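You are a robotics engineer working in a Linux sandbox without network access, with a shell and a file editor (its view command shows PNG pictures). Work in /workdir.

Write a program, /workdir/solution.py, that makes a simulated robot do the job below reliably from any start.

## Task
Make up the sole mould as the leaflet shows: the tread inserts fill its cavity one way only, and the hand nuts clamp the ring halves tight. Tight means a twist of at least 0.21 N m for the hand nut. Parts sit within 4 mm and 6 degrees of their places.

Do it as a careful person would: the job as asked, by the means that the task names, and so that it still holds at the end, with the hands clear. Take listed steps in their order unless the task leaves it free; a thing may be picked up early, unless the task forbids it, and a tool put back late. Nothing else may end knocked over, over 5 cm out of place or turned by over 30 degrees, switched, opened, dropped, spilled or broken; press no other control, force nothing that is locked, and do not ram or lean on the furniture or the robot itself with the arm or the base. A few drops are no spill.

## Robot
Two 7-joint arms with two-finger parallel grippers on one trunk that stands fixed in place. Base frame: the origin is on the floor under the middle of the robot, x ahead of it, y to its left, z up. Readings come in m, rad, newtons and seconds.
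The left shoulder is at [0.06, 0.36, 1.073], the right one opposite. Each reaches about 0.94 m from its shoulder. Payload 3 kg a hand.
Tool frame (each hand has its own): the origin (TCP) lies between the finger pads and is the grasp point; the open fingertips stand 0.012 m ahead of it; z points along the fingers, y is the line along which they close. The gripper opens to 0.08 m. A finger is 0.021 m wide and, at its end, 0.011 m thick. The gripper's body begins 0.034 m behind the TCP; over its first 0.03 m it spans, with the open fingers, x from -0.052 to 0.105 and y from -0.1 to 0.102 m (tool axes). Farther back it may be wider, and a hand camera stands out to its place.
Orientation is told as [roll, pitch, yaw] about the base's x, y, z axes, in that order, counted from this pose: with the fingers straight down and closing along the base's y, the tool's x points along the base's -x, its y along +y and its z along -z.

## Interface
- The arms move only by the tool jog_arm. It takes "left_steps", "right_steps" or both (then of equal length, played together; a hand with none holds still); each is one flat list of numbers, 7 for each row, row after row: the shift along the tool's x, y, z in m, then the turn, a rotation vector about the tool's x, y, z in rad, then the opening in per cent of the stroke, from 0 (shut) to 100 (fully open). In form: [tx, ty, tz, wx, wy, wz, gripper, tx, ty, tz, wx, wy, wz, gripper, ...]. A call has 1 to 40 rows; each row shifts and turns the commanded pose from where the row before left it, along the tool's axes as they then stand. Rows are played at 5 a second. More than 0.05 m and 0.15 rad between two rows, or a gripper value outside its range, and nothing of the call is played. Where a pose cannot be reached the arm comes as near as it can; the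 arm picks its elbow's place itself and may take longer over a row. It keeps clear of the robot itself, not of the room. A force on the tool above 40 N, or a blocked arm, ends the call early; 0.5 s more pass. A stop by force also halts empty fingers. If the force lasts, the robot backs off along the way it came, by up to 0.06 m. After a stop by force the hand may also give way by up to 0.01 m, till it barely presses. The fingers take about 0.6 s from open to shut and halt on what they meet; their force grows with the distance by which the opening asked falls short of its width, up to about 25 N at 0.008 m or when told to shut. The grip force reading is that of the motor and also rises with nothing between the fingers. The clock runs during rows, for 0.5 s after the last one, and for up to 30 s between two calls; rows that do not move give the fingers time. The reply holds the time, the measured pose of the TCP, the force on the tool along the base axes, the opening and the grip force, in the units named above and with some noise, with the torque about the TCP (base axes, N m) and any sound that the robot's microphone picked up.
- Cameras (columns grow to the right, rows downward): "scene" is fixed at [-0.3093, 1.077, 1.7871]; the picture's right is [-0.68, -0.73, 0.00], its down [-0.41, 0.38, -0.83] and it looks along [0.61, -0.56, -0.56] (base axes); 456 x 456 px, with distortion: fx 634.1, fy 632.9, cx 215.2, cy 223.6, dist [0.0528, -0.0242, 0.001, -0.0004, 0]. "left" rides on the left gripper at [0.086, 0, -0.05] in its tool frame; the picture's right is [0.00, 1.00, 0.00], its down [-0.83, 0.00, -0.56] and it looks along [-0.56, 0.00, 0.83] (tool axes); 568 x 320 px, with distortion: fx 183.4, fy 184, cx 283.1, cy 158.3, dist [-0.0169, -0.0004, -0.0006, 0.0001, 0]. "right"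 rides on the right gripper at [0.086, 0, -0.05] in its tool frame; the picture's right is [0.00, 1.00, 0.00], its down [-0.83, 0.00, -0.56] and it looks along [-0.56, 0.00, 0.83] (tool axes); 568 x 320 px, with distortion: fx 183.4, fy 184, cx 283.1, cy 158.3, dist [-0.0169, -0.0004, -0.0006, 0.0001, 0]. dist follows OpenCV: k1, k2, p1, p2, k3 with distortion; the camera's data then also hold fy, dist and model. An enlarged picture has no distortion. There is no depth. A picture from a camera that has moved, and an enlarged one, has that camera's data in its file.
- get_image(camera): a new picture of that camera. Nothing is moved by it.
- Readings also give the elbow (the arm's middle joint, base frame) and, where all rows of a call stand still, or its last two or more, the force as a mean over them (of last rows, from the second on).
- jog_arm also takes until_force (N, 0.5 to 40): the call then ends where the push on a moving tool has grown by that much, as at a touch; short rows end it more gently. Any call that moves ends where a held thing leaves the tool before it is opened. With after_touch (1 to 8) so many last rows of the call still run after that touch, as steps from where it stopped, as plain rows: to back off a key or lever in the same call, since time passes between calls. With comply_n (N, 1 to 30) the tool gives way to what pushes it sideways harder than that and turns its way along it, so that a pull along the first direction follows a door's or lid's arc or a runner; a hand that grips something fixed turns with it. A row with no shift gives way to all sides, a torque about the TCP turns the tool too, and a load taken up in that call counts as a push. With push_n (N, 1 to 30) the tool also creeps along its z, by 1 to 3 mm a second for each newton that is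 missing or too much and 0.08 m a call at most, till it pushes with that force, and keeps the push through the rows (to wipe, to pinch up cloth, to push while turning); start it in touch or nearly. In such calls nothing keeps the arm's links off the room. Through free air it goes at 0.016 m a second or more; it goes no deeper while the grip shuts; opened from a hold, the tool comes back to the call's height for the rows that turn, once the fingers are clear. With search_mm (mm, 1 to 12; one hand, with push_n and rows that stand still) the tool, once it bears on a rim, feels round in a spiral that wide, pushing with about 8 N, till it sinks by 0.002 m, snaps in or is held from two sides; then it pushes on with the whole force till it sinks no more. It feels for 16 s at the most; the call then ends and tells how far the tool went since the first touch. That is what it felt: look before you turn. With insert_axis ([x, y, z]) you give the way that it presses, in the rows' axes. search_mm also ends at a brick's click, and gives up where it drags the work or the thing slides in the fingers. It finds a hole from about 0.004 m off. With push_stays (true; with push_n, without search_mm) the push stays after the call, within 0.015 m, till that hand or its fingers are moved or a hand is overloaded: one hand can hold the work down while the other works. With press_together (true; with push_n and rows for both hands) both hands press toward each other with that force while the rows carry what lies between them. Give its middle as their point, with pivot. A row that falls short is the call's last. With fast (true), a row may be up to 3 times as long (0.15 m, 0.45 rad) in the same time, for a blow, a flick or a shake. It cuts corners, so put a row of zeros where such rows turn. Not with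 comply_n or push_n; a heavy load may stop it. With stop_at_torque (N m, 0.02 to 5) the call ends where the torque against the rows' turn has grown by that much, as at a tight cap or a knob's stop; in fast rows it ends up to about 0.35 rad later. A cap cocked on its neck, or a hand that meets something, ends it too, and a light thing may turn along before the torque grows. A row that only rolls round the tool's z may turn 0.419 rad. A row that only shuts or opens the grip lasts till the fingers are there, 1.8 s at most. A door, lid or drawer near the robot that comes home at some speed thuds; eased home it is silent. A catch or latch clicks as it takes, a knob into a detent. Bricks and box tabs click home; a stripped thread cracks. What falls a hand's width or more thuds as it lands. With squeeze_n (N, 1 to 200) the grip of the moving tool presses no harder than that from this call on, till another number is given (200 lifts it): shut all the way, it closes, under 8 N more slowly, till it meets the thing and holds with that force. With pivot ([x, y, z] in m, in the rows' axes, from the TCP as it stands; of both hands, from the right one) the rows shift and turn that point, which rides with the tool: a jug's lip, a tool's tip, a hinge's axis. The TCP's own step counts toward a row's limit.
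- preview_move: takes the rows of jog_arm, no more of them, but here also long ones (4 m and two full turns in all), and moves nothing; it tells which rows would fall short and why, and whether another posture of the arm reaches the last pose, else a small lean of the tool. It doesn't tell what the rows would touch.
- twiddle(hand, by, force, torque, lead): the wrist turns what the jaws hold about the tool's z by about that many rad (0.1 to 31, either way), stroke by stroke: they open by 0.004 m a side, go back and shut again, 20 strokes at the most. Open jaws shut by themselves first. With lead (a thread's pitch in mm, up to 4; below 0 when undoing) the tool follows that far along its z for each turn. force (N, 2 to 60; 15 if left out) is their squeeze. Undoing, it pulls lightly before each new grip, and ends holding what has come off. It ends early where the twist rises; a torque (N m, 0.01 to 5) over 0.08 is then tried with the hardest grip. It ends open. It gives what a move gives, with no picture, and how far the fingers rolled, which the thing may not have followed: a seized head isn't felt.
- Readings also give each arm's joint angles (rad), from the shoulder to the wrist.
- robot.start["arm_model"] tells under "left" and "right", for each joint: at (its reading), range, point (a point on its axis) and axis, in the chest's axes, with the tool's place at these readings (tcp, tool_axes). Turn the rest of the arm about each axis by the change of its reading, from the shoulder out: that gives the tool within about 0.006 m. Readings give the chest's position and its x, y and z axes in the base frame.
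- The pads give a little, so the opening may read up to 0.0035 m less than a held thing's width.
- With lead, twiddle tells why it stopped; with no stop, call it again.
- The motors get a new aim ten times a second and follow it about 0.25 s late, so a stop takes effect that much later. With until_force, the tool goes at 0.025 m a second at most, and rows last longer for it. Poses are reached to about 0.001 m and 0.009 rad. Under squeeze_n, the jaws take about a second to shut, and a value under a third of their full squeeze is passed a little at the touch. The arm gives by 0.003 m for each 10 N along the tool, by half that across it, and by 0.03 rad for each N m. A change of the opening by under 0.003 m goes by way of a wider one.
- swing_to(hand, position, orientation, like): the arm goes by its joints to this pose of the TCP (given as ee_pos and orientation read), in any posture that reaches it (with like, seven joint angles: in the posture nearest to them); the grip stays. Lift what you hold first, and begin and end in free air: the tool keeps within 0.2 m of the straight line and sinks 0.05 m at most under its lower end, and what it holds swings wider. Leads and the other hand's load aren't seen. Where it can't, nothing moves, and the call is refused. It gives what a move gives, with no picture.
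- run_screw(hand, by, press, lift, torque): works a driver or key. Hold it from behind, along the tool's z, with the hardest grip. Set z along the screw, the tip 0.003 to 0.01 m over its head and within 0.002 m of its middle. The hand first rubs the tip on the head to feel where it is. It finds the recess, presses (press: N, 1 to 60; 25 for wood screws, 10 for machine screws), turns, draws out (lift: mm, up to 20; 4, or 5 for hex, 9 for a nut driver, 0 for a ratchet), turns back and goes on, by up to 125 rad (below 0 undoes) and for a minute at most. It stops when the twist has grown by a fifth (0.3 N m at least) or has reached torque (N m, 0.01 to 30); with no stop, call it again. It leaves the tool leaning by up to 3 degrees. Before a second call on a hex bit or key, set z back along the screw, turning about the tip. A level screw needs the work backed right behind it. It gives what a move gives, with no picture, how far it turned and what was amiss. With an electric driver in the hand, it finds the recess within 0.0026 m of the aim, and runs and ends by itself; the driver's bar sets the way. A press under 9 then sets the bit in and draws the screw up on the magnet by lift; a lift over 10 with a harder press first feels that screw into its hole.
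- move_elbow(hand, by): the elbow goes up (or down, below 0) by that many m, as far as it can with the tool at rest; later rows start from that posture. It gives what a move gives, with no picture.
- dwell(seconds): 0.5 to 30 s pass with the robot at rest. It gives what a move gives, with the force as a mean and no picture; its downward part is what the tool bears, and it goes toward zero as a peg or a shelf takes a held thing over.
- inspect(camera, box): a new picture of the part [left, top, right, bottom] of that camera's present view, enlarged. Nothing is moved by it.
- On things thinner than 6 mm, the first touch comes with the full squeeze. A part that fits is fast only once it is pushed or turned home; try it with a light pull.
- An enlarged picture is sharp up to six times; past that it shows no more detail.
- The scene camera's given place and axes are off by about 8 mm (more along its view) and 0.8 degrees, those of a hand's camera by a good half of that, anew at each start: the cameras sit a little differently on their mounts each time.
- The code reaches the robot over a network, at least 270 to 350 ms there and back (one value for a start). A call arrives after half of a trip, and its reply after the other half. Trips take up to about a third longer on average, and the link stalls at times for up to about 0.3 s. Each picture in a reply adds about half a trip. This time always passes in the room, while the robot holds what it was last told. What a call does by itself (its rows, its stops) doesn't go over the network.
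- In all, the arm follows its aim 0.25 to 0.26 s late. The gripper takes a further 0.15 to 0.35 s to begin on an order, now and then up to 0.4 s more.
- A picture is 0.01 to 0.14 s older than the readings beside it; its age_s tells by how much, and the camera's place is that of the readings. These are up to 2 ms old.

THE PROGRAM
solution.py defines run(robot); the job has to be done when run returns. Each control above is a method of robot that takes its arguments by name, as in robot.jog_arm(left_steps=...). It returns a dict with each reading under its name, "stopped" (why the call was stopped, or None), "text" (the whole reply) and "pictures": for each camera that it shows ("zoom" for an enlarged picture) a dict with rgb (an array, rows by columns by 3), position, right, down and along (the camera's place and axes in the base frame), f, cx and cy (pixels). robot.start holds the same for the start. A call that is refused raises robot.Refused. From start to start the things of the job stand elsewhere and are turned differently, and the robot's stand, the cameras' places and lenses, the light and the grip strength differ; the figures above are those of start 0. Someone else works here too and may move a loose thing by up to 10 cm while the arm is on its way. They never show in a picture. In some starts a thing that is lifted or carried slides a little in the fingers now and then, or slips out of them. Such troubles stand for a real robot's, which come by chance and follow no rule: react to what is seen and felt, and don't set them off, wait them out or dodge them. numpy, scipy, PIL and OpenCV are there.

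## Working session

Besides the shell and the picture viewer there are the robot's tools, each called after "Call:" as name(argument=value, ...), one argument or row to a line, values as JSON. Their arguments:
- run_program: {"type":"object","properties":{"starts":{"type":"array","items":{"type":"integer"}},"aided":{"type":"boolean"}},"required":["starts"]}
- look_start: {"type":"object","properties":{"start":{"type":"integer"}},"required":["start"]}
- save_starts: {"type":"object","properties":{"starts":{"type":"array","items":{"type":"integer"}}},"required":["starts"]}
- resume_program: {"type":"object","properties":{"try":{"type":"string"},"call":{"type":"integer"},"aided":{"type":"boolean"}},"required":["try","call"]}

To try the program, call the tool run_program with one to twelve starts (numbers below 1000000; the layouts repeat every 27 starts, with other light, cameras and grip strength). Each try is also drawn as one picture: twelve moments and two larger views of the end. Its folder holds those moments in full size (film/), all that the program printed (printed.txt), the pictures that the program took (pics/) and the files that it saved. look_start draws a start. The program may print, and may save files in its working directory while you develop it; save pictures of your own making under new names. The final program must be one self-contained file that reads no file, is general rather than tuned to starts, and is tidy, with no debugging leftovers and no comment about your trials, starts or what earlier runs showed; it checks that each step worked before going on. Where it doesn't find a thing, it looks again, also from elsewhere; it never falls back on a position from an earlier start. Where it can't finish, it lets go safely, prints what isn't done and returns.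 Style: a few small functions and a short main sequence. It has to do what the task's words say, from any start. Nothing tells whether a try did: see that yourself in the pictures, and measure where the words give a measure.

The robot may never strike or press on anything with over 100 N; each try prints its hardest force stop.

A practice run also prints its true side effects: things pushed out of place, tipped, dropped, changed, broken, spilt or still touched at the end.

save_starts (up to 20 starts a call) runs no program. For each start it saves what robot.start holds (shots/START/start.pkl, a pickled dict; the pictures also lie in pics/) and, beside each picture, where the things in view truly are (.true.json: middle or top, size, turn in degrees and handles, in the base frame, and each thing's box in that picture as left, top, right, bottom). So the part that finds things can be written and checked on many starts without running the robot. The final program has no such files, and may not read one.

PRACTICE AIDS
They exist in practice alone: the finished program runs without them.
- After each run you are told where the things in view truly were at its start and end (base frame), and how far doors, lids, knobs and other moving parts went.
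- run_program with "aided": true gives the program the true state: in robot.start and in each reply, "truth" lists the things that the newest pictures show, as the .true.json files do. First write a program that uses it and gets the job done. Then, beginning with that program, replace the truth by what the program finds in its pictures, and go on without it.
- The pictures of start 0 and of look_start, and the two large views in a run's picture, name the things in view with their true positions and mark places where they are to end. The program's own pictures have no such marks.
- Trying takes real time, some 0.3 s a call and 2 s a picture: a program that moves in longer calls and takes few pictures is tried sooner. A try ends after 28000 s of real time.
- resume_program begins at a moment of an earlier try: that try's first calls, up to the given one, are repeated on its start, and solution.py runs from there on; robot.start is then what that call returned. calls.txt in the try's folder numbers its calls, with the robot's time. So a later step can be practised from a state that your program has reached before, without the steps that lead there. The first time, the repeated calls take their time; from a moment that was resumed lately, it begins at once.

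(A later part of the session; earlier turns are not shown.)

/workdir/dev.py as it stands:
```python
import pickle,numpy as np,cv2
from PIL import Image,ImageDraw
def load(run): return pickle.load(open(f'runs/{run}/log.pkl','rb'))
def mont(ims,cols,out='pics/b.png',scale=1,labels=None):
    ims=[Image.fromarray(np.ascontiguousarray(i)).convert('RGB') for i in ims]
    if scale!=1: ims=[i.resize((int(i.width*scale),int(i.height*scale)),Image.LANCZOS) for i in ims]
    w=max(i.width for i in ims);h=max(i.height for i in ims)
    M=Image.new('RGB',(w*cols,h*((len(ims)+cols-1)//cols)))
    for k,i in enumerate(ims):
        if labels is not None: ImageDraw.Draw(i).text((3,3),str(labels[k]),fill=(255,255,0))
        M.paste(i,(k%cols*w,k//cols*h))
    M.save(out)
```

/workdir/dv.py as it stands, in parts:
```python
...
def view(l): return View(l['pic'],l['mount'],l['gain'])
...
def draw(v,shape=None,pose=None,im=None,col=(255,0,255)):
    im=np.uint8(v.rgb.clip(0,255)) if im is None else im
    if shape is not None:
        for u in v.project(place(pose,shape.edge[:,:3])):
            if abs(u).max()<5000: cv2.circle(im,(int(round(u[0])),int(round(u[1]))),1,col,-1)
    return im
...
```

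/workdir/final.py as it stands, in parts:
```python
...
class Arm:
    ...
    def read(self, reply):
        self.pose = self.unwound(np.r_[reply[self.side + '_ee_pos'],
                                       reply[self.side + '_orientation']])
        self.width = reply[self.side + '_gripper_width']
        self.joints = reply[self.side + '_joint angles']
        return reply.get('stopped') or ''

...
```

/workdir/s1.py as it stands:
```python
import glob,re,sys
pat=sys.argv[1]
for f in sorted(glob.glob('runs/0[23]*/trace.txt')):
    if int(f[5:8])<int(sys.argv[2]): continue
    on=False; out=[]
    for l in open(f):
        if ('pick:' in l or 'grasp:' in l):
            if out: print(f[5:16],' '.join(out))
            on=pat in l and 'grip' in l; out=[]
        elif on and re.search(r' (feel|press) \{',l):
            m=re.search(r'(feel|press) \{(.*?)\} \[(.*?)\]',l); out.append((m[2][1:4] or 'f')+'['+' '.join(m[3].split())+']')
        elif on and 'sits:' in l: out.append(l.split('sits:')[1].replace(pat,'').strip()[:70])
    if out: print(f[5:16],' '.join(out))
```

View /workdir/runs/039_start10/film.png

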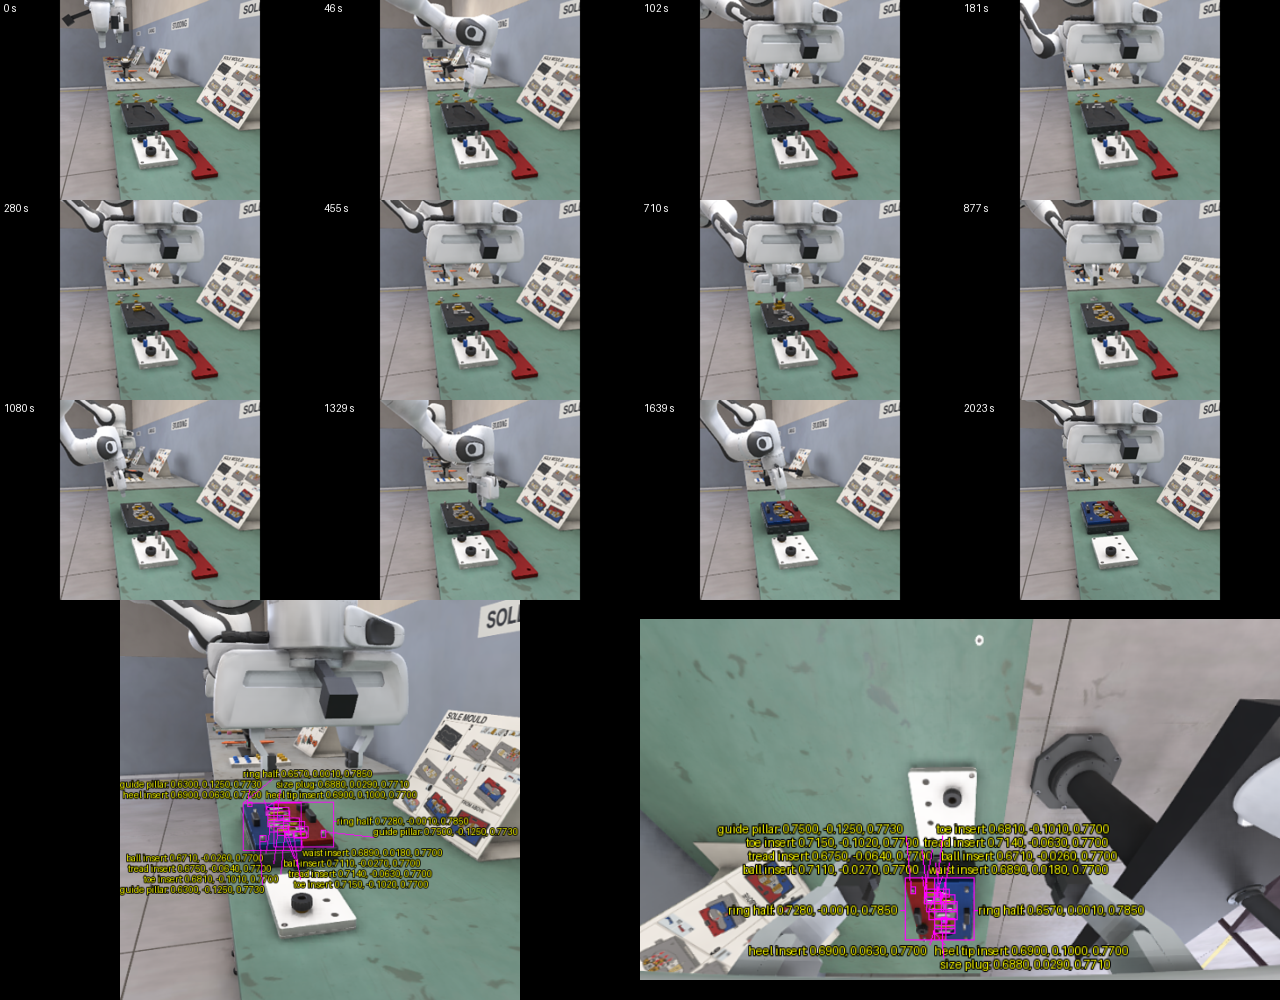

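```bash
cd /workdir; python3 - <<'EOF'
import pickle,numpy as np
np.set_printoptions(precision=1,suppress=True,linewidth=200)
for run,a,b in (('039_start10',1000,1016),('039_start7',1102,1111)):
  for j in pickle.load(open(f'runs/{run}/joints.pkl','rb')):
    if a<=j[0]<=b: print(j[0],np.array(j[2])[-1],np.array(j[4])*1e3,np.array(j[6]),j[8],np.array(j[10]))
EOF
sed -n '1004,1012p' runs/039_start10/calls.txt | cut -c1-220; grep -h "twist " runs/039_*/trace.txt | sed -E 's/ +/ /g' | cut -c1-70 | awk '{$1="";$2="";print}' | paste - - | head -24
```

```text
1000 -0.969 [746.   46.  803.1] [-0.6 -0.5 -0.6] 0.0366 [-0.  0.  0.]
1001 1.585 [748.3  43.5 803.1] [0.1 0.1 0.3] 0.0443 [-0. -0.  0.]
1002 -0.969 [745.   43.6 802. ] [0.5 0.6 0. ] 0.0366 [-0. -0.  0.]
1003 1.623 [747.7  45.3 802.6] [-0.4  0.   0. ] 0.0448 [-0.  0.  0.]
1004 -0.962 [743.7  43.  805.1] [0.  0.3 0.3] 0.0368 [ 0.  0. -0.]
1005 1.621 [744.4  44.4 804.3] [-0.7  0.9  0.6] 0.0447 [ 0.  0. -0.]
1006 -0.97 [747.   44.2 802.1] [-0.6 -0.1  0.7] 0.0364 [-0. -0.  0.]
1007 0.051 [746.9  47.3 797.6] [ 3.4  4.6 -0.6] 0.0796 [0.  0.  0.2]
1008 0.051 [746.9  47.3 797.6] [3.4 5.5 0. ] 0.0796 [0.  0.  0.2]
1009 0.04 [746.4  48.9 799.6] [ 2.8  1.2 -0.6] 0.0798 [0.  0.  0.1]
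1010 0.042 [746.5  48.8 799.6] [ 2.2  1.4 -0.7] 0.0797 [0.1 0.  0.1]
1011 0.033 [746.8  48.5 802.4] [2.1 1.6 0.8] 0.0798 [0. 0. 0.]
1012 0.035 [747.2  47.2 924.5] [-0.3 -0.1 -0.3] 0.0798 [-0.  0.  0.]
1013 -1.752 [ 636.3 -468.2 1001.9] [ 0.4 -0.2 -0.2] 0.0798 [-0. -0.  0.]
1014 -1.74 [ 641.4 -470.1  998.3] [-0.9 -0.3 -0.6] 0.0798 [ 0. -0.  0.]
1102 1.625 [746.   45.7 802.4] [0.4 0.  0. ] 0.0452 [-0.  0. -0.]
1103 -0.963 [746.2  44.7 802.4] [-0.3 -0.2 -1. ] 0.0371 [-0. -0.  0.]
1104 1.627 [746.3  45.  801.6] [-0.6 -0.4 -1. ] 0.0455 [0. 0. 0.]
1105 -0.97 [746.   43.7 801.1] [ 0.  -0.1  0.3] 0.037 [-0.  0. -0.]
1106 1.618 [746.3  45.7 802.8] [ 0.  -0.2  0.3] 0.0451 [-0. -0.  0.]
1107 -0.97 [745.3  46.7 800.4] [-0.9  0.8  0.4] 0.0373 [-0.  0.  0.]
1108 0.473 [741.5  59.9 804.5] [ 3.   4.7 -2.6] 0.0757 [0.1 0.  0.2]
1109 0.482 [742.7  60.9 804.7] [0.6 4.7 0.1] 0.0796 [0.  0.  0.1]
1110 0.487 [744.6  56.8 859. ] [-0.2  0.2  0.3] 0.0798 [ 0. -0.  0.]
1111 -0.969 [744.3  45.9 845.3] [-0.4 -0.6 -0.4] 0.0142 [-0.   0.  -0.1]
1004 1954.2 s jog_arm
1005 1964.8 s twiddle
1006 1969.9 s jog_arm
1007 2011.1 s twiddle
1008 2012.1 s jog_arm
1009 2013.2 s jog_arm
1010 2014.2 s jog_arm
1011 2015.3 s jog_arm
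1012 2017.1 s jog_arm
  !! stopped: the twist at the wrist rose to the torque asked	  twist True(746.9 47.3 797.6 | 0.2 -0.3 29.1)
  !! stopped: the twist at the wrist rose to the torque asked	  twist True(747.5 44.5 800.5 | 0.0 0.1 46.3)
  !! stopped: the twist at the wrist rose to the torque asked	  twist True(745.0 45.4 804.0 | 0.0 0.1 79.1)
  twist False(636.1 43.8 800.5 | -0.1 -0.2 -65.0)	  !! stopped: the twist at the wrist rose to the torque asked
  twist True(633.8 45.5 803.7 | 0.2 0.0 76.8)	  !! stopped: the twist at the wrist rose to the torque asked
  twist True(746.5 45.5 800.8 | 0.1 -0.3 54.1)	  !! stopped: the twist at the wrist rose to the torque asked
  twist True(746.5 45.8 801.6 | -0.1 -0.1 88.9)	  twist False(631.5 48.6 799.8 | 0.4 0.2 -64.5)
  !! stopped: the twist at the wrist rose to the torque asked	  twist True(634.2 45.8 802.7 | 0.0 -0.1 79.5)
  !! stopped: the twist at the wrist rose to the torque asked	  twist True(747.9 54.6 803.6 | 1.2 -0.2 -8.5)
  !! stopped: the twist at the wrist rose to the torque asked	  twist True(746.9 46.5 803.7 | 0.0 -0.5 85.5)
  !! stopped: the twist at the wrist rose to the torque asked	  twist True(633.2 46.1 800.7 | 0.1 -0.3 85.0)
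  !! stopped: the twist at the wrist rose to the torque asked	  twist True(634.0 46.5 802.3 | -0.1 -0.3 88.9)
  !! stopped: the twist at the wrist rose to the torque asked	  twist True(745.7 42.6 796.1 | 0.1 -0.5 86.8)
  !! stopped: the twist at the wrist rose to the torque asked	  twist True(746.1 44.4 799.4 | -0.1 -0.5 88.2)
  !! stopped: the twist at the wrist rose to the torque asked	  twist True(634.4 45.7 799.9 | -0.1 -0.4 27.7)
  !! stopped: the twist at the wrist rose to the torque asked	  twist True(633.9 45.7 800.9 | 0.1 0.2 88.8)
  !! stopped: the twist at the wrist rose to the torque asked	  twist True(745.1 44.6 799.3 | 0.0 -0.1 13.5)
  !! stopped: the twist at the wrist rose to the torque asked	  twist True(746.7 44.2 802.8 | 0.1 -0.5 77.3)
  !! stopped: the twist at the wrist rose to the torque asked	  twist True(634.4 44.3 799.9 | 0.0 -0.2 82.8)
  !! stopped: the twist at the wrist rose to the torque asked	  twist True(633.4 46.4 803.6 | 0.1 0.3 87.1)
  twist False(745.5 45.6 796.4 | 0.1 0.2 -64.5)	  !! stopped: the twist at the wrist rose to the torque asked
  twist True(746.4 44.8 800.9 | 0.0 0.1 29.9)	  !! stopped: the twist at the wrist rose to the torque asked
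  twist True(633.7 43.3 799.1 | -0.1 -0.5 52.3)	  !! stopped: the twist at the wrist rose to the torque asked
  twist True(633.1 45.4 801.1 | -0.1 0.0 85.9)	  !! stopped: the twist at the wrist rose to the torque asked
```

```bash
cd /workdir; f(){ sed -E 's/ +/ /g; s/insert//g' runs/$1/trace.txt; }; f 039_start3 | grep -E "guide pillar|scoop" | grep -E "TROUBLE|find:|scoop|DONE" | sed -n '3,22p' | cut -c1-150; for s in 3 9; do f 039_start$s | grep -B7 "did not go in" | head -8 | grep -E "grasp|feel|press" | cut -c1-120; done; python3 s1.py insert 039 | tail -12; python3 - <<'EOF'
exec(open('dv.py').read().split("if __name__")[0])
L=load('039_start3'); S=[l for l in L if 'look_for_peg' in l['tag']][-3:]
L2=load('039_start15'); S+=[l for l in L2 if 'look_near' in l['tag']][:2]+[l for l in L2 if l['n']>203 and 'grasp' in l['tag']][:1]
mont([draw(view(l)) for l in S],3,scale=0.8,labels=[str(l['n']) for l in S])
EOF
```

```text
 772 1404 find:guide pillar (697.5 -249.8 744.0 | 0.0 0.0 -89.8) 
 802 1469 bring:guide pillar TROUBLE it did not go in (698.0 -247.6 786.8 | 0.9 17.2 191.6) w 8.5
 820 1497 find:guide pillar (696.5 -247.6 744.0 | 0.0 0.0 -89.8) 
 849 1543 put:guide pillar DONE
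 864 1565 find:guide pillar (697.2 -294.2 744.0 | 0.0 0.0 -89.8) 
 872 1584 lower:guide pillar TROUBLE it slipped out of the fingers (661.0 -71.0 843.7 | -0.1 -0.2 191.8) w 0.0
 895 1617 find:guide pillar (686.2 -177.9 771.7 | 0.0 0.0 -90.0) 
 900 1629 grasp:guide pillar TROUBLE the fingers did not close on it (685.5 -179.8 805.5 | -0.3 -0.1 191.8) w 0.0
 920 1657 find:guide pillar (656.2 -172.3 773.4 | 0.0 90.0 0.3) 
 926 1688 scoop TROUBLE the fingers did not close on it (655.7 -180.3 764.5 | 0.2 0.1 90.4) w 0.1
 950 1723 find:guide pillar (659.5 -171.3 742.2 | 0.0 90.0 0.5) 
 956 1751 scoop TROUBLE the fingers did not close on it (660.4 -179.9 765.6 | 0.1 0.1 90.8) w 0.0
 980 1787 find:guide pillar (685.4 -177.2 773.7 | 0.0 0.0 -90.0) 
 985 1799 grasp:guide pillar TROUBLE the fingers did not close on it (687.3 -176.8 805.9 | -0.1 0.0 191.3) w 0.0
1005 1827 find:guide pillar (655.5 -171.5 742.1 | 0.0 90.0 -0.2) 
1010 1854 scoop TROUBLE the fingers did not close on it (657.1 -161.2 785.8 | 0.0 34.5 89.9) w 0.0
1030 1882 find:guide pillar (659.6 -172.1 742.9 | 0.0 90.0 0.5) 
1036 1913 scoop TROUBLE the fingers did not close on it (660.0 -181.8 764.6 | -0.3 0.1 90.7) w 0.2
1057 1942 find:guide pillar (655.2 -172.2 747.6 | 0.0 90.0 0.3) 
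1063 1970 scoop TROUBLE the fingers did not close on it (655.6 -163.0 787.8 | 0.0 34.5 90.5) w 0.1
 108 195 press {'search_mm': 3} [-0.5 2.1 7.2] F [0.3 0.5 1. ] [-0.6 -1.1 1.3]
 120 214 feel {} [0.5 1. 8.4] F [ 0.2 0. -0.3] [ 0.2 0.1 -0.2]
 121 218 press {'comply_n': 1} [ 0.6 -0.2 7.3] F [ 0.7 1.2 11.8] [ 0.1 0.5 -0.1]
 122 235 press {'search_mm': 3} [ 1.1 -2.4 5.8] F [1.6 0.2 7.1] [-0.2 0.3 -1.3]
 111 222 grasp:heel tip  grip (0.0 0.1 19.7 | 0.0 -0.0 -90.0) short 0.2 w 10.6 askew 0.00
 128 248 feel {} [ 0.4 -0.5 6.9] F [ 0.8 -0.3 0.7] [ 0.1 0. -0.3]
 129 251 press {'comply_n': 1} [ 0.6 -0.4 4.7] F [-1.5 -0.7 12.7] [-0. 3.1 -0.1]
 130 268 press {'search_mm': 3} [0.2 3.5 5.6] F [-11.2 3.9 10.7] [-1.1 1.1 3.4]
 142 289 feel {} [ 0.5 1.3 -0.4] F [1. 0. 0.1] [-0.5 -0.4 -0.1]
039_start9/ f[0.4 -0.6 0.] heel tip  True [([0.689, 0.097, 0.77], -90.0, 0)]
039_start9/ heel  False [([0.81, 0.26, 0.75], -98.0, 0)]
039_start9/ f[-0. -1.3 9.8] com[0.3 -2.1 1.4] heel  False [([0.689, 0.058, 0.77], -91.0, 0)]
039_start9/ f[-0.2 -0.8 7.1] com[-1.8 0.6 -0.4] heel  True [([0.689, 0.06, 0.77], -91.0, 0)]
039_start9/ f[0.9 -0.2 8.4] com[2.4 -0.5 -0.1] waist  True [([0.689, 0.014, 0.77], -91.0, 0)]
039_start9/ f[-0. 0.5 0.] far toe  True [([0.713, -0.102, 0.77], -90.0, 0)]
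039_start9/ f[0.6 -1.8 2.2] near toe  True [([0.681, -0.1, 0.77], -90.0, 0)]
039_start9/ f[0.3 -1.7 -0.9] far tread  True [([0.713, -0.064, 0.77], -89.0, 0)]
039_start9/ f[1. 0.4 0.3] near tread  True [([0.674, -0.061, 0.77], -90.0, 0)]
039_start9/ f[1. 0.2 10.5] com[0.8 -3.2 8.5] sea[0.2 -3.2 0.6] far ball  True [([0.711, -0.025, 0.77], -91.0, 0)]
039_start9/ near ball  False [([0.672, 0.127, 0.781], 32.0, 0)]
039_start9/ f[-0.5 -1.6 8.] com[1. -0.7 4.8] sea[1.4 1.7 -1.6] near ball  True [([0.671, -0.028, 0.77], -91.0, 0)]
```

View /workdir/pics/b.png

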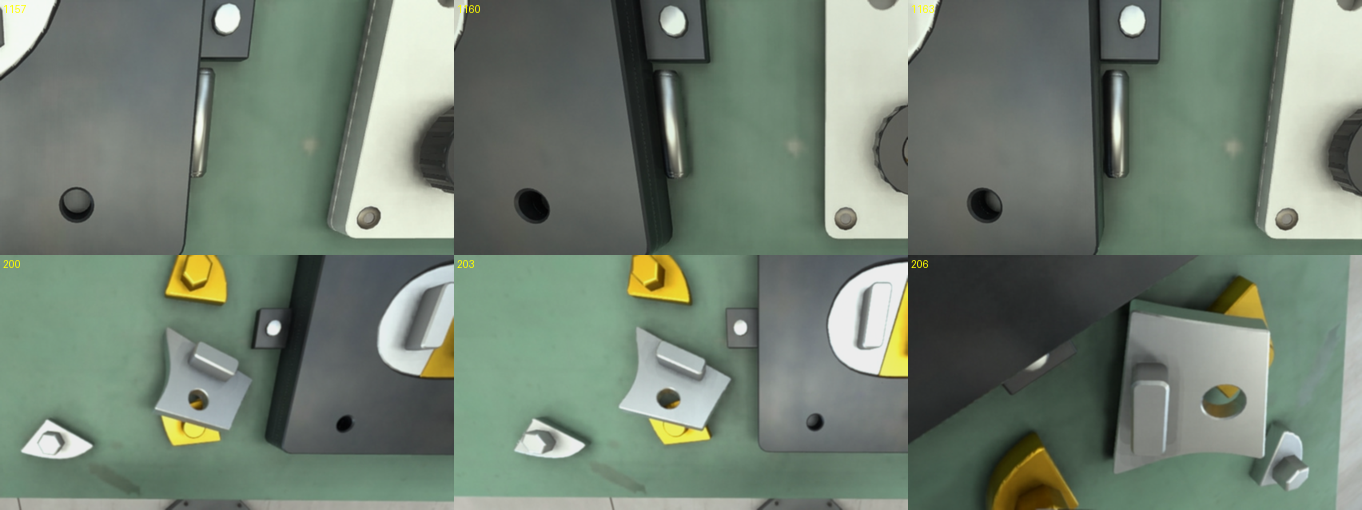

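```bash
cd /workdir && cat build.sh && wc -l src/*.py && cat src/d_arm.py
```

```text
#!/bin/bash
cd /workdir; cat src/*.py > final.py; python3 lint.py final.py u; awk 'length>100{print "long line " FNR}' final.py
if [ "$1" = final ]; then cp final.py solution.py; else cat final.py tail.py $1 > solution.py; python3 lint.py solution.py; fi; wc -l final.py
  107 src/a_geometry.py
  133 src/b_parts.py
  213 src/c_vision.py
  166 src/d_arm.py
  312 src/e_finding.py
  390 src/f_handling.py
 1321 total
# ---------------------------------------------------------------- the arms

CAMERA = np.array([0.086, 0.0, -0.05])              # its place and its axes in the tool frame
CAMERA_AXES = np.array([[0, -0.827, -0.562], [1, 0, 0], [0, -0.562, 0.827]])
CLEAR = 0.845                                       # a hand this high passes over everything
POSTURE = [0, 0.4, 0, 1.9, 0, 0.85, -1.7]           # joint angles that are far from their ends


class Trouble(Exception):
    """A step went wrong in a way that another try may mend."""


class Unfinished(Exception):
    """The job can't go on."""


def tool_axes(pose):
    return turn(pose) * (-1, 1, -1)


class Arm:
    """An arm with its gripper and camera. Pitch leans the hand so that its camera's side rises."""

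    def __init__(self, robot, side):
        self.robot, self.side, self.sign = robot, side, 1 if side == 'left' else -1
        self.shoulder = np.array([0.06, 0.36 * self.sign, 1.073])
        self.opening, self.holding, self.grip = 0.08, False, np.zeros(6)
        self.blocked = []                           # poses that the fingers could not get down to
        self.mount, self.mould = np.zeros(6), None
        self.whole = robot.start['pictures'][side]
        self.read(robot.start)

    def read(self, reply):
        self.pose = self.unwound(np.r_[reply[self.side + '_ee_pos'],
                                       reply[self.side + '_orientation']])
        self.width = reply[self.side + '_gripper_width']
        self.joints = reply[self.side + '_joint angles']
        return reply.get('stopped') or ''

    def easy_yaw(self, pose):
        """The yaw that puts the wrist's roll in the middle of its range."""
        x, y = pose[:2] - self.shoulder[:2]
        return np.arctan2(y, x) - self.sign * PI / 4

    def unwound(self, pose):
        return np.r_[pose[:5], self.easy_yaw(pose) + wrap(pose[5] - self.easy_yaw(pose))]

    def overstretch(self, pose):
        """How much farther than the arm's length a pose needs the wrist to be."""
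        fingers = tool_axes(pose)[:, 2]
        wrist = pose[:3] - 0.207 * fingers - self.shoulder
        stretch = np.hypot(wrist @ fingers, np.linalg.norm(np.cross(wrist, fingers)) - 0.088)
        return max(stretch - 0.714, 0)

    def shortfall(self, pose):
        """How far a pose lies beyond the arm's reach and the wrist's roll; zero within them."""
        return self.overstretch(pose) + max(abs(wrap(pose[5] - self.easy_yaw(pose))) - 2.76, 0)

    def jog(self, rows, **options):
        """Play rows of shifts and turns. Tell whether a stop that the options ask for came."""
        rows = np.c_[rows, np.full(len(rows), self.opening / 0.0008)]
        for first in range(0, len(rows), 40):
            steps = {self.side + '_steps': rows[first:first + 40].ravel().tolist()}
            stop = self.read(self.robot.jog_arm(**steps, **options))
            if self.holding and (self.width < 0.005 or 'left the tool' in stop):
                self.holding = False
                raise Trouble('it slipped out of the fingers')
            if stop and not options:
                raise Trouble(stop)
            if stop:
                return True
        return False

    def line_to(self, goal, step):
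        change = self.unwound(goal) - self.pose
        count = int(max(np.linalg.norm(change[:3]) / step, np.linalg.norm(change[3:]) / 0.13)) + 1
        return np.linspace(self.pose, self.pose + change, count + 1)

    def follow(self, path, **options):
        axes = tool_axes(path)
        back = np.swapaxes(axes[:-1], 1, 2)
        shifts = (back @ np.diff(path[:, :3], axis=0)[..., None])[..., 0]
        turns = Rotation.from_matrix(back @ axes[1:]).as_rotvec()
        split = int(np.linalg.norm(shifts, axis=1).max() / 0.048) + 1
        return self.jog(np.repeat(np.c_[shifts, turns] / split, split, 0), **options)

    def go(self, goal, step=0.03, **options):
        return self.follow(self.line_to(goal, step), **options)

    def travel(self, goal):
        """Up, across and down to a pose; tell whether the hand got there.

        The way across bends inward where the arm is too short.
        """
        if self.pose[2] < CLEAR - 0.005:
            self.go(raised(self.pose, CLEAR - self.pose[2]))
        path = self.line_to(raised(goal, max(CLEAR - goal[2], 0)), 0.025)
        for pose in path[1:-1]:
            pose[:2] += unit(self.shoulder[:2] - pose[:2]) * 1.3 * self.overstretch(pose)
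        self.follow(path)
        self.go(goal)
        return np.linalg.norm((self.unwound(goal) - self.pose) * (1, 1, 1, 0.1, 0.1, 0.1)) < 0.007

    def feel(self, shift, force):
        """Creep along a shift. Tell whether something was met on the way."""
        return self.go(self.pose + np.r_[shift, 0, 0, 0], MM, until_force=force)

    def line_up(self, goal):
        """Come down to a pose from straight above, judging the line by several readings."""
        miss = goal[:2] - self.pose[:2]
        for _ in range(3):
            self.go(np.r_[self.pose[:2] + miss, raised(goal, 0.012)[2:]])
            line = []
            for height in (0.008, 0.004, 0):
                self.go(raised(self.pose, goal[2] + height - self.pose[2]), until_force=5)
                line.append(self.pose[:2])
            miss = goal[:2] - np.mean(line, axis=0)
            if np.linalg.norm(miss) < 0.0007:
                break

    def press(self, force, **options):
        """Push straight down, giving way as the options say."""
        down = (tool_axes(self.pose).T @ -UP).tolist()
        self.jog(np.zeros((12, 6)), push_n=force, insert_axis=down, **options)

    def set_fingers(self, opening):
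        self.opening, self.holding = min(opening, 0.08), False
        self.jog(np.zeros((1, 6)))

    def aim(self, point, height, least_lean=0.2, yaw=PI):
        """Put the camera this high above a point, leaning the hand as far as the reach demands."""
        for lean in np.arange(least_lean, 0.65, 0.05):
            pose = np.array([0, 0, 0, 0, lean, -self.sign * yaw], float)
            pose[:3] = point[:3] + UP * height - tool_axes(pose) @ CAMERA
            if not self.overstretch(pose):
                break
        self.travel(pose)

    def look(self, point=None, radius=0.045):
        """A whole picture, or an enlarged one of what lies round a point."""
        if point is None:
            picture = self.whole = self.robot.get_image(camera=self.side)['pictures'][self.side]
        else:
            seen = (tool_axes(self.pose).T @ (point[:3] - self.pose[:3]) - CAMERA) @ CAMERA_AXES
            scale, size = self.whole['f'] / seen[2], np.array(self.whole['rgb'].shape[1::-1])
            half = size * min(radius * scale / size[1], 0.5)
            middle = np.clip(size / 2 + seen[:2] * scale, half, size - half)
            window = np.r_[middle - half, middle + half].round().astype(int).tolist()
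            picture = self.robot.inspect(camera=self.side, box=window)['pictures']['zoom']
        self.pose[:3] = picture['position'] - tool_axes(self.pose) @ CAMERA
        return View(picture, self.mount, balance(self.whole['rgb']))

    def park(self):
        """Move out of the way, and swing into a plain posture if the arm has wound itself up."""
        rest, self.opening = upright([0.64, 0.47 * self.sign, 1], -self.sign * PI / 2), 0.08
        if apart(self.pose, rest) < 0.01:
            return
        self.go(raised(self.pose, max(CLEAR + 0.08 - self.pose[2], 0)))
        if not self.travel(rest) or self.wound_up():
            self.read(self.robot.swing_to(hand=self.side, position=rest[:3].tolist(),
                                          orientation=rest[3:].tolist(), like=POSTURE))

    def wound_up(self):
        return max(np.abs(self.joints)[[0, 2, 4]]) > 1.8 or self.joints[5] < 0
```

```bash
cd /workdir && cat src/f_handling.py
```

```text
# ---------------------------------------------------------------- handling

TRIES = 12
HOVER = 0.055
LEANS = np.arange(0, 0.65, 0.1)
TAPS = np.r_[[(0, 0)], polygon(3, 6)[[0, 3, 1, 4, 2, 5]], polygon(6, 10)] * MM
TIGHT = 0.3                                         # N m, with a margin over the 0.21 asked for
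STROKE = 2.7                                        # rad that a nut is turned in one grip
PITCH = 1.25                                        # of the studs' thread, in mm


def grip_on(part, yaw, lean):
    """The hand's pose in the part's frame. A leaning hand stands back and a little higher."""
    back = 0.01 * np.sin(lean)
    return np.r_[back * np.cos(yaw), back * np.sin(yaw), part.height + 0.4 * back, 0, lean, yaw]


def askew(part, grip):
    """How far the closing fingers will turn an insert to make it square with them."""
    return wrap((grip[5] - part.yaws[0]) * part.sides) / part.sides if part in INSERTS else 0


def hindrance(arm, part, pose, grip):
    """How far a grip on a part in this pose is out of reach or runs a finger into something."""
    hand = compose(pose, grip)
    tips = place(hand, np.c_[box(0.026, part.width + 0.054), np.full(4, -0.0135)])
    overlap = np.minimum(inside_mould(arm, tips), MOULD_TOP - 0.008 - tips[:, 2])
    failed = sum(apart(hand, other) < 0.009 and abs(np.sin(hand[5] - other[5])) < 0.35
                 for other in arm.blocked)
    return arm.shortfall(hand) + max(overlap.max(), 0) + 0.005 * failed


def direct_grip(arm, part, pose, seat):
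    """The plainest grip that serves both here and at the seat, and how far it falls short."""
    def cost(grip):
        return hindrance(arm, part, pose, grip) + arm.shortfall(compose(seat, grip))
    stances = [(lean, 0) for lean in (LEANS[:2] if part in INSERTS else LEANS)]
    if part in RINGS:
        stances += [(lean, way * off) for lean in (0.6, 0.7) for off in (0.15, 0.3, 0.4)
                    for way in (1, -1)]
    best = min((grip_on(part, yaw + off, lean) for lean, off in stances for yaw in part.yaws),
               key=cost)
    return best, cost(best)


def awkward(arm, part, pose, seat):
    """Whether a round part is cocked in its hole, or stands where its usual grip doesn't get it."""
    grip = direct_grip(arm, part, pose, seat)[0]
    return 0.0035 < apart(pose, seat) < 0.012 or hindrance(arm, part, pose, grip) > 0.002


def any_grip(arm, part, pose):
    """The handiest grip that gets an insert from where it lies."""
    def cost(grip):
        return 100 * hindrance(arm, part, pose, grip) + grip[4] + 3 * abs(askew(part, grip))
    return min((grip_on(part, yaw, lean) for lean in LEANS for yaw in np.arange(24) * PI / 12),
               key=cost)


def approach(arm, part, pose, grip):
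    """Hover over a part and make sure that it is still there. Tell its pose as seen from there."""
    if arm.wound_up():
        arm.park()
    arm.opening, arm.grip = part.width + 0.014 + 0.02 * abs(askew(part, grip)), grip
    if not arm.travel(compose(pose, raised(grip, HOVER))):
        raise Trouble('it is out of reach')
    if part is PILLAR:
        return pose
    view = arm.look(pose, radius(part))
    seen, share = locate([view], part, pose) if part.seat else (pose, coloured(view, part, pose))
    if share < 0.4:
        raise Trouble('it is no longer where it was seen')
    return seen if pose[2] == BENCH else pose


def grasp(arm, part, pose, grip):
    """Close the fingers on a part. Tell the pose in which the hand found it."""
    pose = approach(arm, part, pose, grip)
    hand = compose(pose, grip)
    arm.go(compose(pose, raised(grip, 0.026)))
    if arm.feel(-0.026 * turn(pose)[:, 2], 2):
        arm.go(raised(arm.pose, MM))
    if arm.pose[2] > hand[2] + 0.008:
        arm.blocked.append(hand)
        raise Trouble('the fingers came down on something')
    before = arm.pose[:3]
    arm.set_fingers(0)
    if not -0.003 < arm.width - part.width < 0.003 + 0.015 * abs(askew(part, grip)):
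        raise Trouble('the fingers did not close on it')
    off, closing = (before + arm.pose[:3]) / 2 - hand[:3], turn(hand)[:, 1]
    hand[:3] += off - closing * (off @ closing)
    if arm.width < part.width + MM:
        pose = compose(pose, upright((0, 0, 0), askew(part, grip)))
    arm.holding, arm.grip = True, compose(inverse(pose), hand)
    return pose


def pick(arm, part, pose, grip):
    pose = grasp(arm, part, pose, grip)
    arm.go(raised(arm.pose, 0.02), 0.005)
    return pose


def check_grip(arm, part):
    """See how a ring half really lies in the fingers."""
    view = arm.look(arm.pose, 0.2)
    pose, share = locate([view], part, compose(arm.pose, inverse(arm.grip)),
                         (0.006, 0.006, 0.006, 0.2, 0.04, 0.2), 6000, range(6))
    if share > 0.5:
        arm.grip = compose(inverse(pose), arm.pose)


def tap(arm, part, hand):
    """Come down lightly toward a pose. Tell whether the held part got past the seat's rim."""
    arm.line_up(raised(hand, part.depth + 0.006))
    arm.feel(-UP * (part.depth + 0.01), 5)
    return arm.pose[2] < hand[2] + part.depth - MM


def lower(arm, part, seat):
    """Lower the held part into a seat, feeling for the way in. Tell whether it went in."""
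    if not arm.travel(raised(compose(seat, arm.grip), part.depth + 0.025)):
        return False
    if part in RINGS:
        check_grip(arm, part)
    hand = compose(seat, arm.grip)
    for x, y in TAPS if part in (PLUG, NUT) else TAPS[:1]:
        if tap(arm, part, hand + (x, y, 0, 0, 0, 0)):
            break
    for options in (dict(comply_n=1), dict(search_mm=3)):
        if arm.pose[2] > hand[2] + 0.0028:
            arm.press(14, **options)
    down = arm.pose[2] < hand[2] + 0.005 or part is NUT and arm.feel(UP * 0.004, 4)
    return down and apart(arm.pose, hand) < 0.012


def slide(arm, goal):
    """Slide the held part over the cavity's floor to a pose, as far as there is room."""
    line, hand = [arm.pose[:2]], compose(goal, arm.grip)
    arm.go(raised(arm.pose, MM))
    line.append(arm.pose[:2])
    shift = hand[:2] - np.mean(line, axis=0)
    arm.go(np.r_[arm.pose[:2] + shift, arm.pose[2], hand[3:]], MM, until_force=4)


def let_go(arm):
    """Open the fingers a little and lift them clear."""
    arm.set_fingers(max(arm.opening, arm.width + 0.006))
    arm.go(raised(arm.pose, HOVER))


def set_down(arm):
    """Lower what the hand may hold until it rests on something, and let go."""
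    if arm.holding:
        arm.holding = False
        arm.feel(UP * (BENCH + 0.012 - arm.pose[2]), 3)
    let_go(arm)


@contextmanager
def recovering(arm, part):
    """Where a step runs into trouble, tell of it and free the hand."""
    try:
        yield
    except Trouble as trouble:
        print(f'{part.name}: {trouble}')
        set_down(arm)


def set_aside(arm, part, pose, seat):
    """Move an insert to a free spot, and turn it so that one grip takes it on to its seat."""
    def cost(goal):
        hand = arm.unwound(compose(goal, arm.grip))
        short = arm.shortfall(hand) + direct_grip(arm, part, goal, seat)[1]
        return 100 * short + abs(hand[5] - arm.pose[5])
    spot = free_spot(arm)
    pick(arm, part, pose, any_grip(arm, part, pose))
    goal = min((upright(spot, yaw) for yaw in np.arange(24) * PI / 12), key=cost)
    arm.travel(raised(compose(goal, arm.grip), 0.015))
    set_down(arm)
    return goal


def scoop(arm, hand, width):
    """Come down round something until the fingers touch what it rests on; grip it and lift it."""
    arm.opening = width + 0.012
    if not arm.travel(np.r_[hand[:2], 0.825, hand[3:]]):
        raise Trouble('it is out of reach')
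    arm.feel(UP * (BENCH + 0.008 - arm.pose[2]), 2)
    arm.go(raised(arm.pose, MM))
    arm.set_fingers(0)
    if not width / 2 < arm.width < width + 0.004:
        arm.blocked.append(hand)
        raise Trouble('the fingers did not close on it')
    arm.holding, arm.blocked = True, []
    arm.go(raised(arm.pose, 0.02), 0.005)


def stances(part, lying):
    """Ways to stand over a fallen part: the hand's place and yaw, and the width that it grips."""
    across = min(np.ptp(part.edge[:, :2], axis=0).max() + 0.006, 0.07) if part.seat else part.width
    if part.seat or not lying:
        return [(0, 0, yaw, across) for yaw in (0, PI) + ALONG * (not lying)]
    length = part.edge[0, 2]
    return ([(way * off, 0, yaw, across) for off in (0.008, length / 2 + 0.002)
             for yaw in (0, PI) for way in (1, -1)]
            + [(0, way * 0.008, yaw, length) for yaw in ALONG for way in (1, -1)])


def perch(arm, part, pose):
    """Move a part that can't be taken as it is to the mould's near edge.

    One that has fallen is tipped by a quarter turn on the way, if the grip allows it.
    """
    def endwise(grip):
        return abs(np.sin(grip[5])) > 0.5

    def tips(grip):
        return pose[4] and grip[4] < 0 and (not lying or grip[5] == PI and grip[0] >= 0)

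    def cost(grip, width):
        hindered = hindrance(arm, part._replace(width=width), level, grip)
        unusual = abs(grip[4]) + 0.5 * endwise(grip) + 100 * abs(grip[0])
        return 1000 * hindered + unusual - 2 * bool(tips(grip))
    lying, level = pose[4] == LYING, upright((*pose[:2], floor_at(arm, pose)), pose[5])
    grip, width = min(((np.array([x, y, 0.014, 0, lean, yaw]), width)
                       for x, y, yaw, width in stances(part, lying)
                       for lean in (-0.2, 0, 0.3, 0.6)), key=lambda each: cost(*each))
    scoop(arm, compose(level, grip), width)
    spot = on_mould(arm, PERCH[arm.side])[:3] + UP * 0.086
    if tips(grip):
        arm.travel(np.r_[spot + UP * 0.014, 0, grip[4] + PI / 2, PI])
    else:
        yaw = 0 if part.seat else (PI / 2 if endwise(grip) else PI) - grip[5]
        arm.travel(compose(upright(spot, yaw), grip))
    arm.go(raised(arm.pose, -0.04), 0.01)
    set_down(arm)


def twist(arm, stud, way=1, squeeze=15):
    """Run the nut between the fingers down, or off. Tell whether it came tight.

    Before each stroke the fingers are centred barely open, so that they pass the ring's handle.
    """
    hand = np.r_[stud[:2], arm.pose[2], compose(stud, grip_on(NUT, PI, 0))[3:]]
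    arm.set_fingers(NUT.width + 0.008)
    for stroke in range(24):
        arm.go(raised(hand, -way * stroke * STROKE / (2 * PI) * PITCH * MM))
        stop = arm.read(arm.robot.twiddle(hand=arm.side, by=STROKE * way, lead=PITCH * way,
                                          force=squeeze, torque=TIGHT if way > 0 else 3 * TIGHT))
        if stop:
            break
    return 'rose to the torque' in stop


def reach_nut(arm, stud):
    """Feel for a nut on the stud and put the fingers round it. Tell how high its top is, if any."""
    arm.opening = 0.014
    arm.travel(raised(compose(stud, grip_on(NUT, PI, 0)), 0.025))
    arm.feel(-UP * 0.035, 3)
    top = arm.pose[2] - 0.012
    if top > stud[2] + 0.004:
        arm.go(raised(arm.pose, 0.005))
        arm.set_fingers(NUT.width + 0.014)
        arm.feel(UP * (top + MM - arm.pose[2]), 3)
        return top


def fastened(arm, stud):
    """Whether a nut is down on the stud and tight. One that stays high is run off and on again."""
    for attempt in range(4):
        top = reach_nut(arm, stud)
        if top is None:
            return False
        down = top < stud[2] + 0.016
        if attempt and not down:
            twist(arm, stud, -1, 60)
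        tight = twist(arm, stud, 1, 60 if down else 15)
        let_go(arm)
        if down and tight:
            return True
    raise Unfinished('a hand nut would not go down and come tight')


def bring(arm, part, pose, seat):
    """Take a part from its pose to its seat."""
    pose = pick(arm, part, pose, direct_grip(arm, part, pose, seat)[0])
    if not lower(arm, part, compose(seat, upright(part.free)) if part in INSERTS else seat):
        if lower(arm, part, pose):
            let_go(arm)
        raise Trouble('it did not go in')
    if part in INSERTS:
        slide(arm, compose(seat, upright(-0.2 * part.free)))
    if part is NUT:
        twist(arm, seat)
    let_go(arm)


def way_back(arm, source):
    """Poses on the way that the hand has come, where a ring half may have left it."""
    way = np.r_[source[:2] - arm.pose[:2], 0, 0, 0, 0]
    length = np.linalg.norm(way) + 1e-6
    last = upright((*arm.pose[:2], DROPPED), arm.pose[5] - arm.grip[5])
    return [last + way * back / length for back in (0, 0.06, 0.12) if back < length + 0.03]


def put(arm, part, spot, zone, trail=()):
    """Put a part in its seat and check it. After any trouble, look for it anew and try again."""
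    seat, before = seat_of(arm, part, spot), None if part in RINGS else survey(arm)
    for _ in range(TRIES):
        pose = find(arm, part, zone, trail)
        if pose is not None:
            with recovering(arm, part):
                if pose[4] >= LYING or not part.seat and awkward(arm, part, pose, seat):
                    perch(arm, part, pose)
                else:
                    if part in INSERTS and direct_grip(arm, part, pose, seat)[1] > 0:
                        pose = set_aside(arm, part, pose, seat)
                    bring(arm, part, pose, seat)
            trail = way_back(arm, pose)
        seat = seat_of(arm, part, spot)
        if fastened(arm, seat) if part is NUT else sits(arm, part, seat):
            return
        if before:
            trail = changed_since(arm, before)
    raise Unfinished(f'the {part.name} ' + ('was not found' if pose is None else 'did not go in'))


def true_up(arm, part, spot, zone):
    """Slide a seated insert or plug back to its place, if it has been pushed aside or turned."""
    seat, before = on_mould(arm, spot), None
    for allowed in (0.0025, 0.003, 0.003, 0.0035, 0.0035):
        pose = seen_down(arm, part, seat)
        if pose is None:
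            if not sits(arm, part, seat_of(arm, part, spot)):
                trail = changed_since(arm, before) if before else []
                put(arm, part, spot, zone, trail + [seat[None, :3]])
        elif close_to(pose, seat, allowed, 24 * allowed):
            return
        else:
            before, grip = survey(arm), direct_grip(arm, part, pose, seat)[0]
            if part is PLUG:
                grip[5] -= wrap(pose[5] - seat[5]) / 2
            with recovering(arm, part):
                grasp(arm, part, pose, grip)
                slide(arm, seat)
                let_go(arm)
    print(f'The {part.name} may be a little off its place.')


def withdraw(arm):
    """Put down what the hand may still hold and take the hand clear."""
    try:
        if arm.holding:
            set_down(arm)
        arm.park()
    except (Trouble, arm.robot.Refused) as reason:
        print(f'The {arm.side} hand could not be taken clear: {reason}')


def leaflet(left, right):
    """The steps in their order: what to do, with which arm and part, its seat and its zone."""
    inserts = [(left, part, part.seat, LEFT) for part in INSERTS]
    plug = right, PLUG, tuple(np.add(WAIST.seat, PLUG_HOLE)), RIGHT
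    steps = [(action, *each) for action in (put, true_up) for each in inserts]
    steps += [(put, *plug), (true_up, *plug)]
    steps += [(true_up, *each) for each in inserts if each[1] is not WAIST]
    steps += [(put, right, PILLAR, foot, RIGHT) for foot in PILLAR_HOLES]
    steps += [(put, left, BLUE_RING, BLUE_RING.seat, FAR_LEFT),
              (put, right, RED_RING, RED_RING.seat, FAR_RIGHT)]
    return steps + [(put, right, NUT, stud, RIGHT) for stud in STUDS]


def run(robot):
    left, right = Arm(robot, 'left'), Arm(robot, 'right')
    steps = leaflet(left, right)
    try:
        for arm, other in ((right, left), (left, right)):
            other.park()
            find_mould(arm)
        while steps:
            action, arm, *details = steps[0]
            (right if arm is left else left).park()
            action(arm, *details)
            del steps[0]
    except (Unfinished, Trouble, robot.Refused) as reason:
        left_over = [part.name for action, _, part, *_ in steps if action is put]
        print(f'Stopped: {reason}. Not done:', ', '.join(left_over))
    withdraw(left)
    withdraw(right)
```

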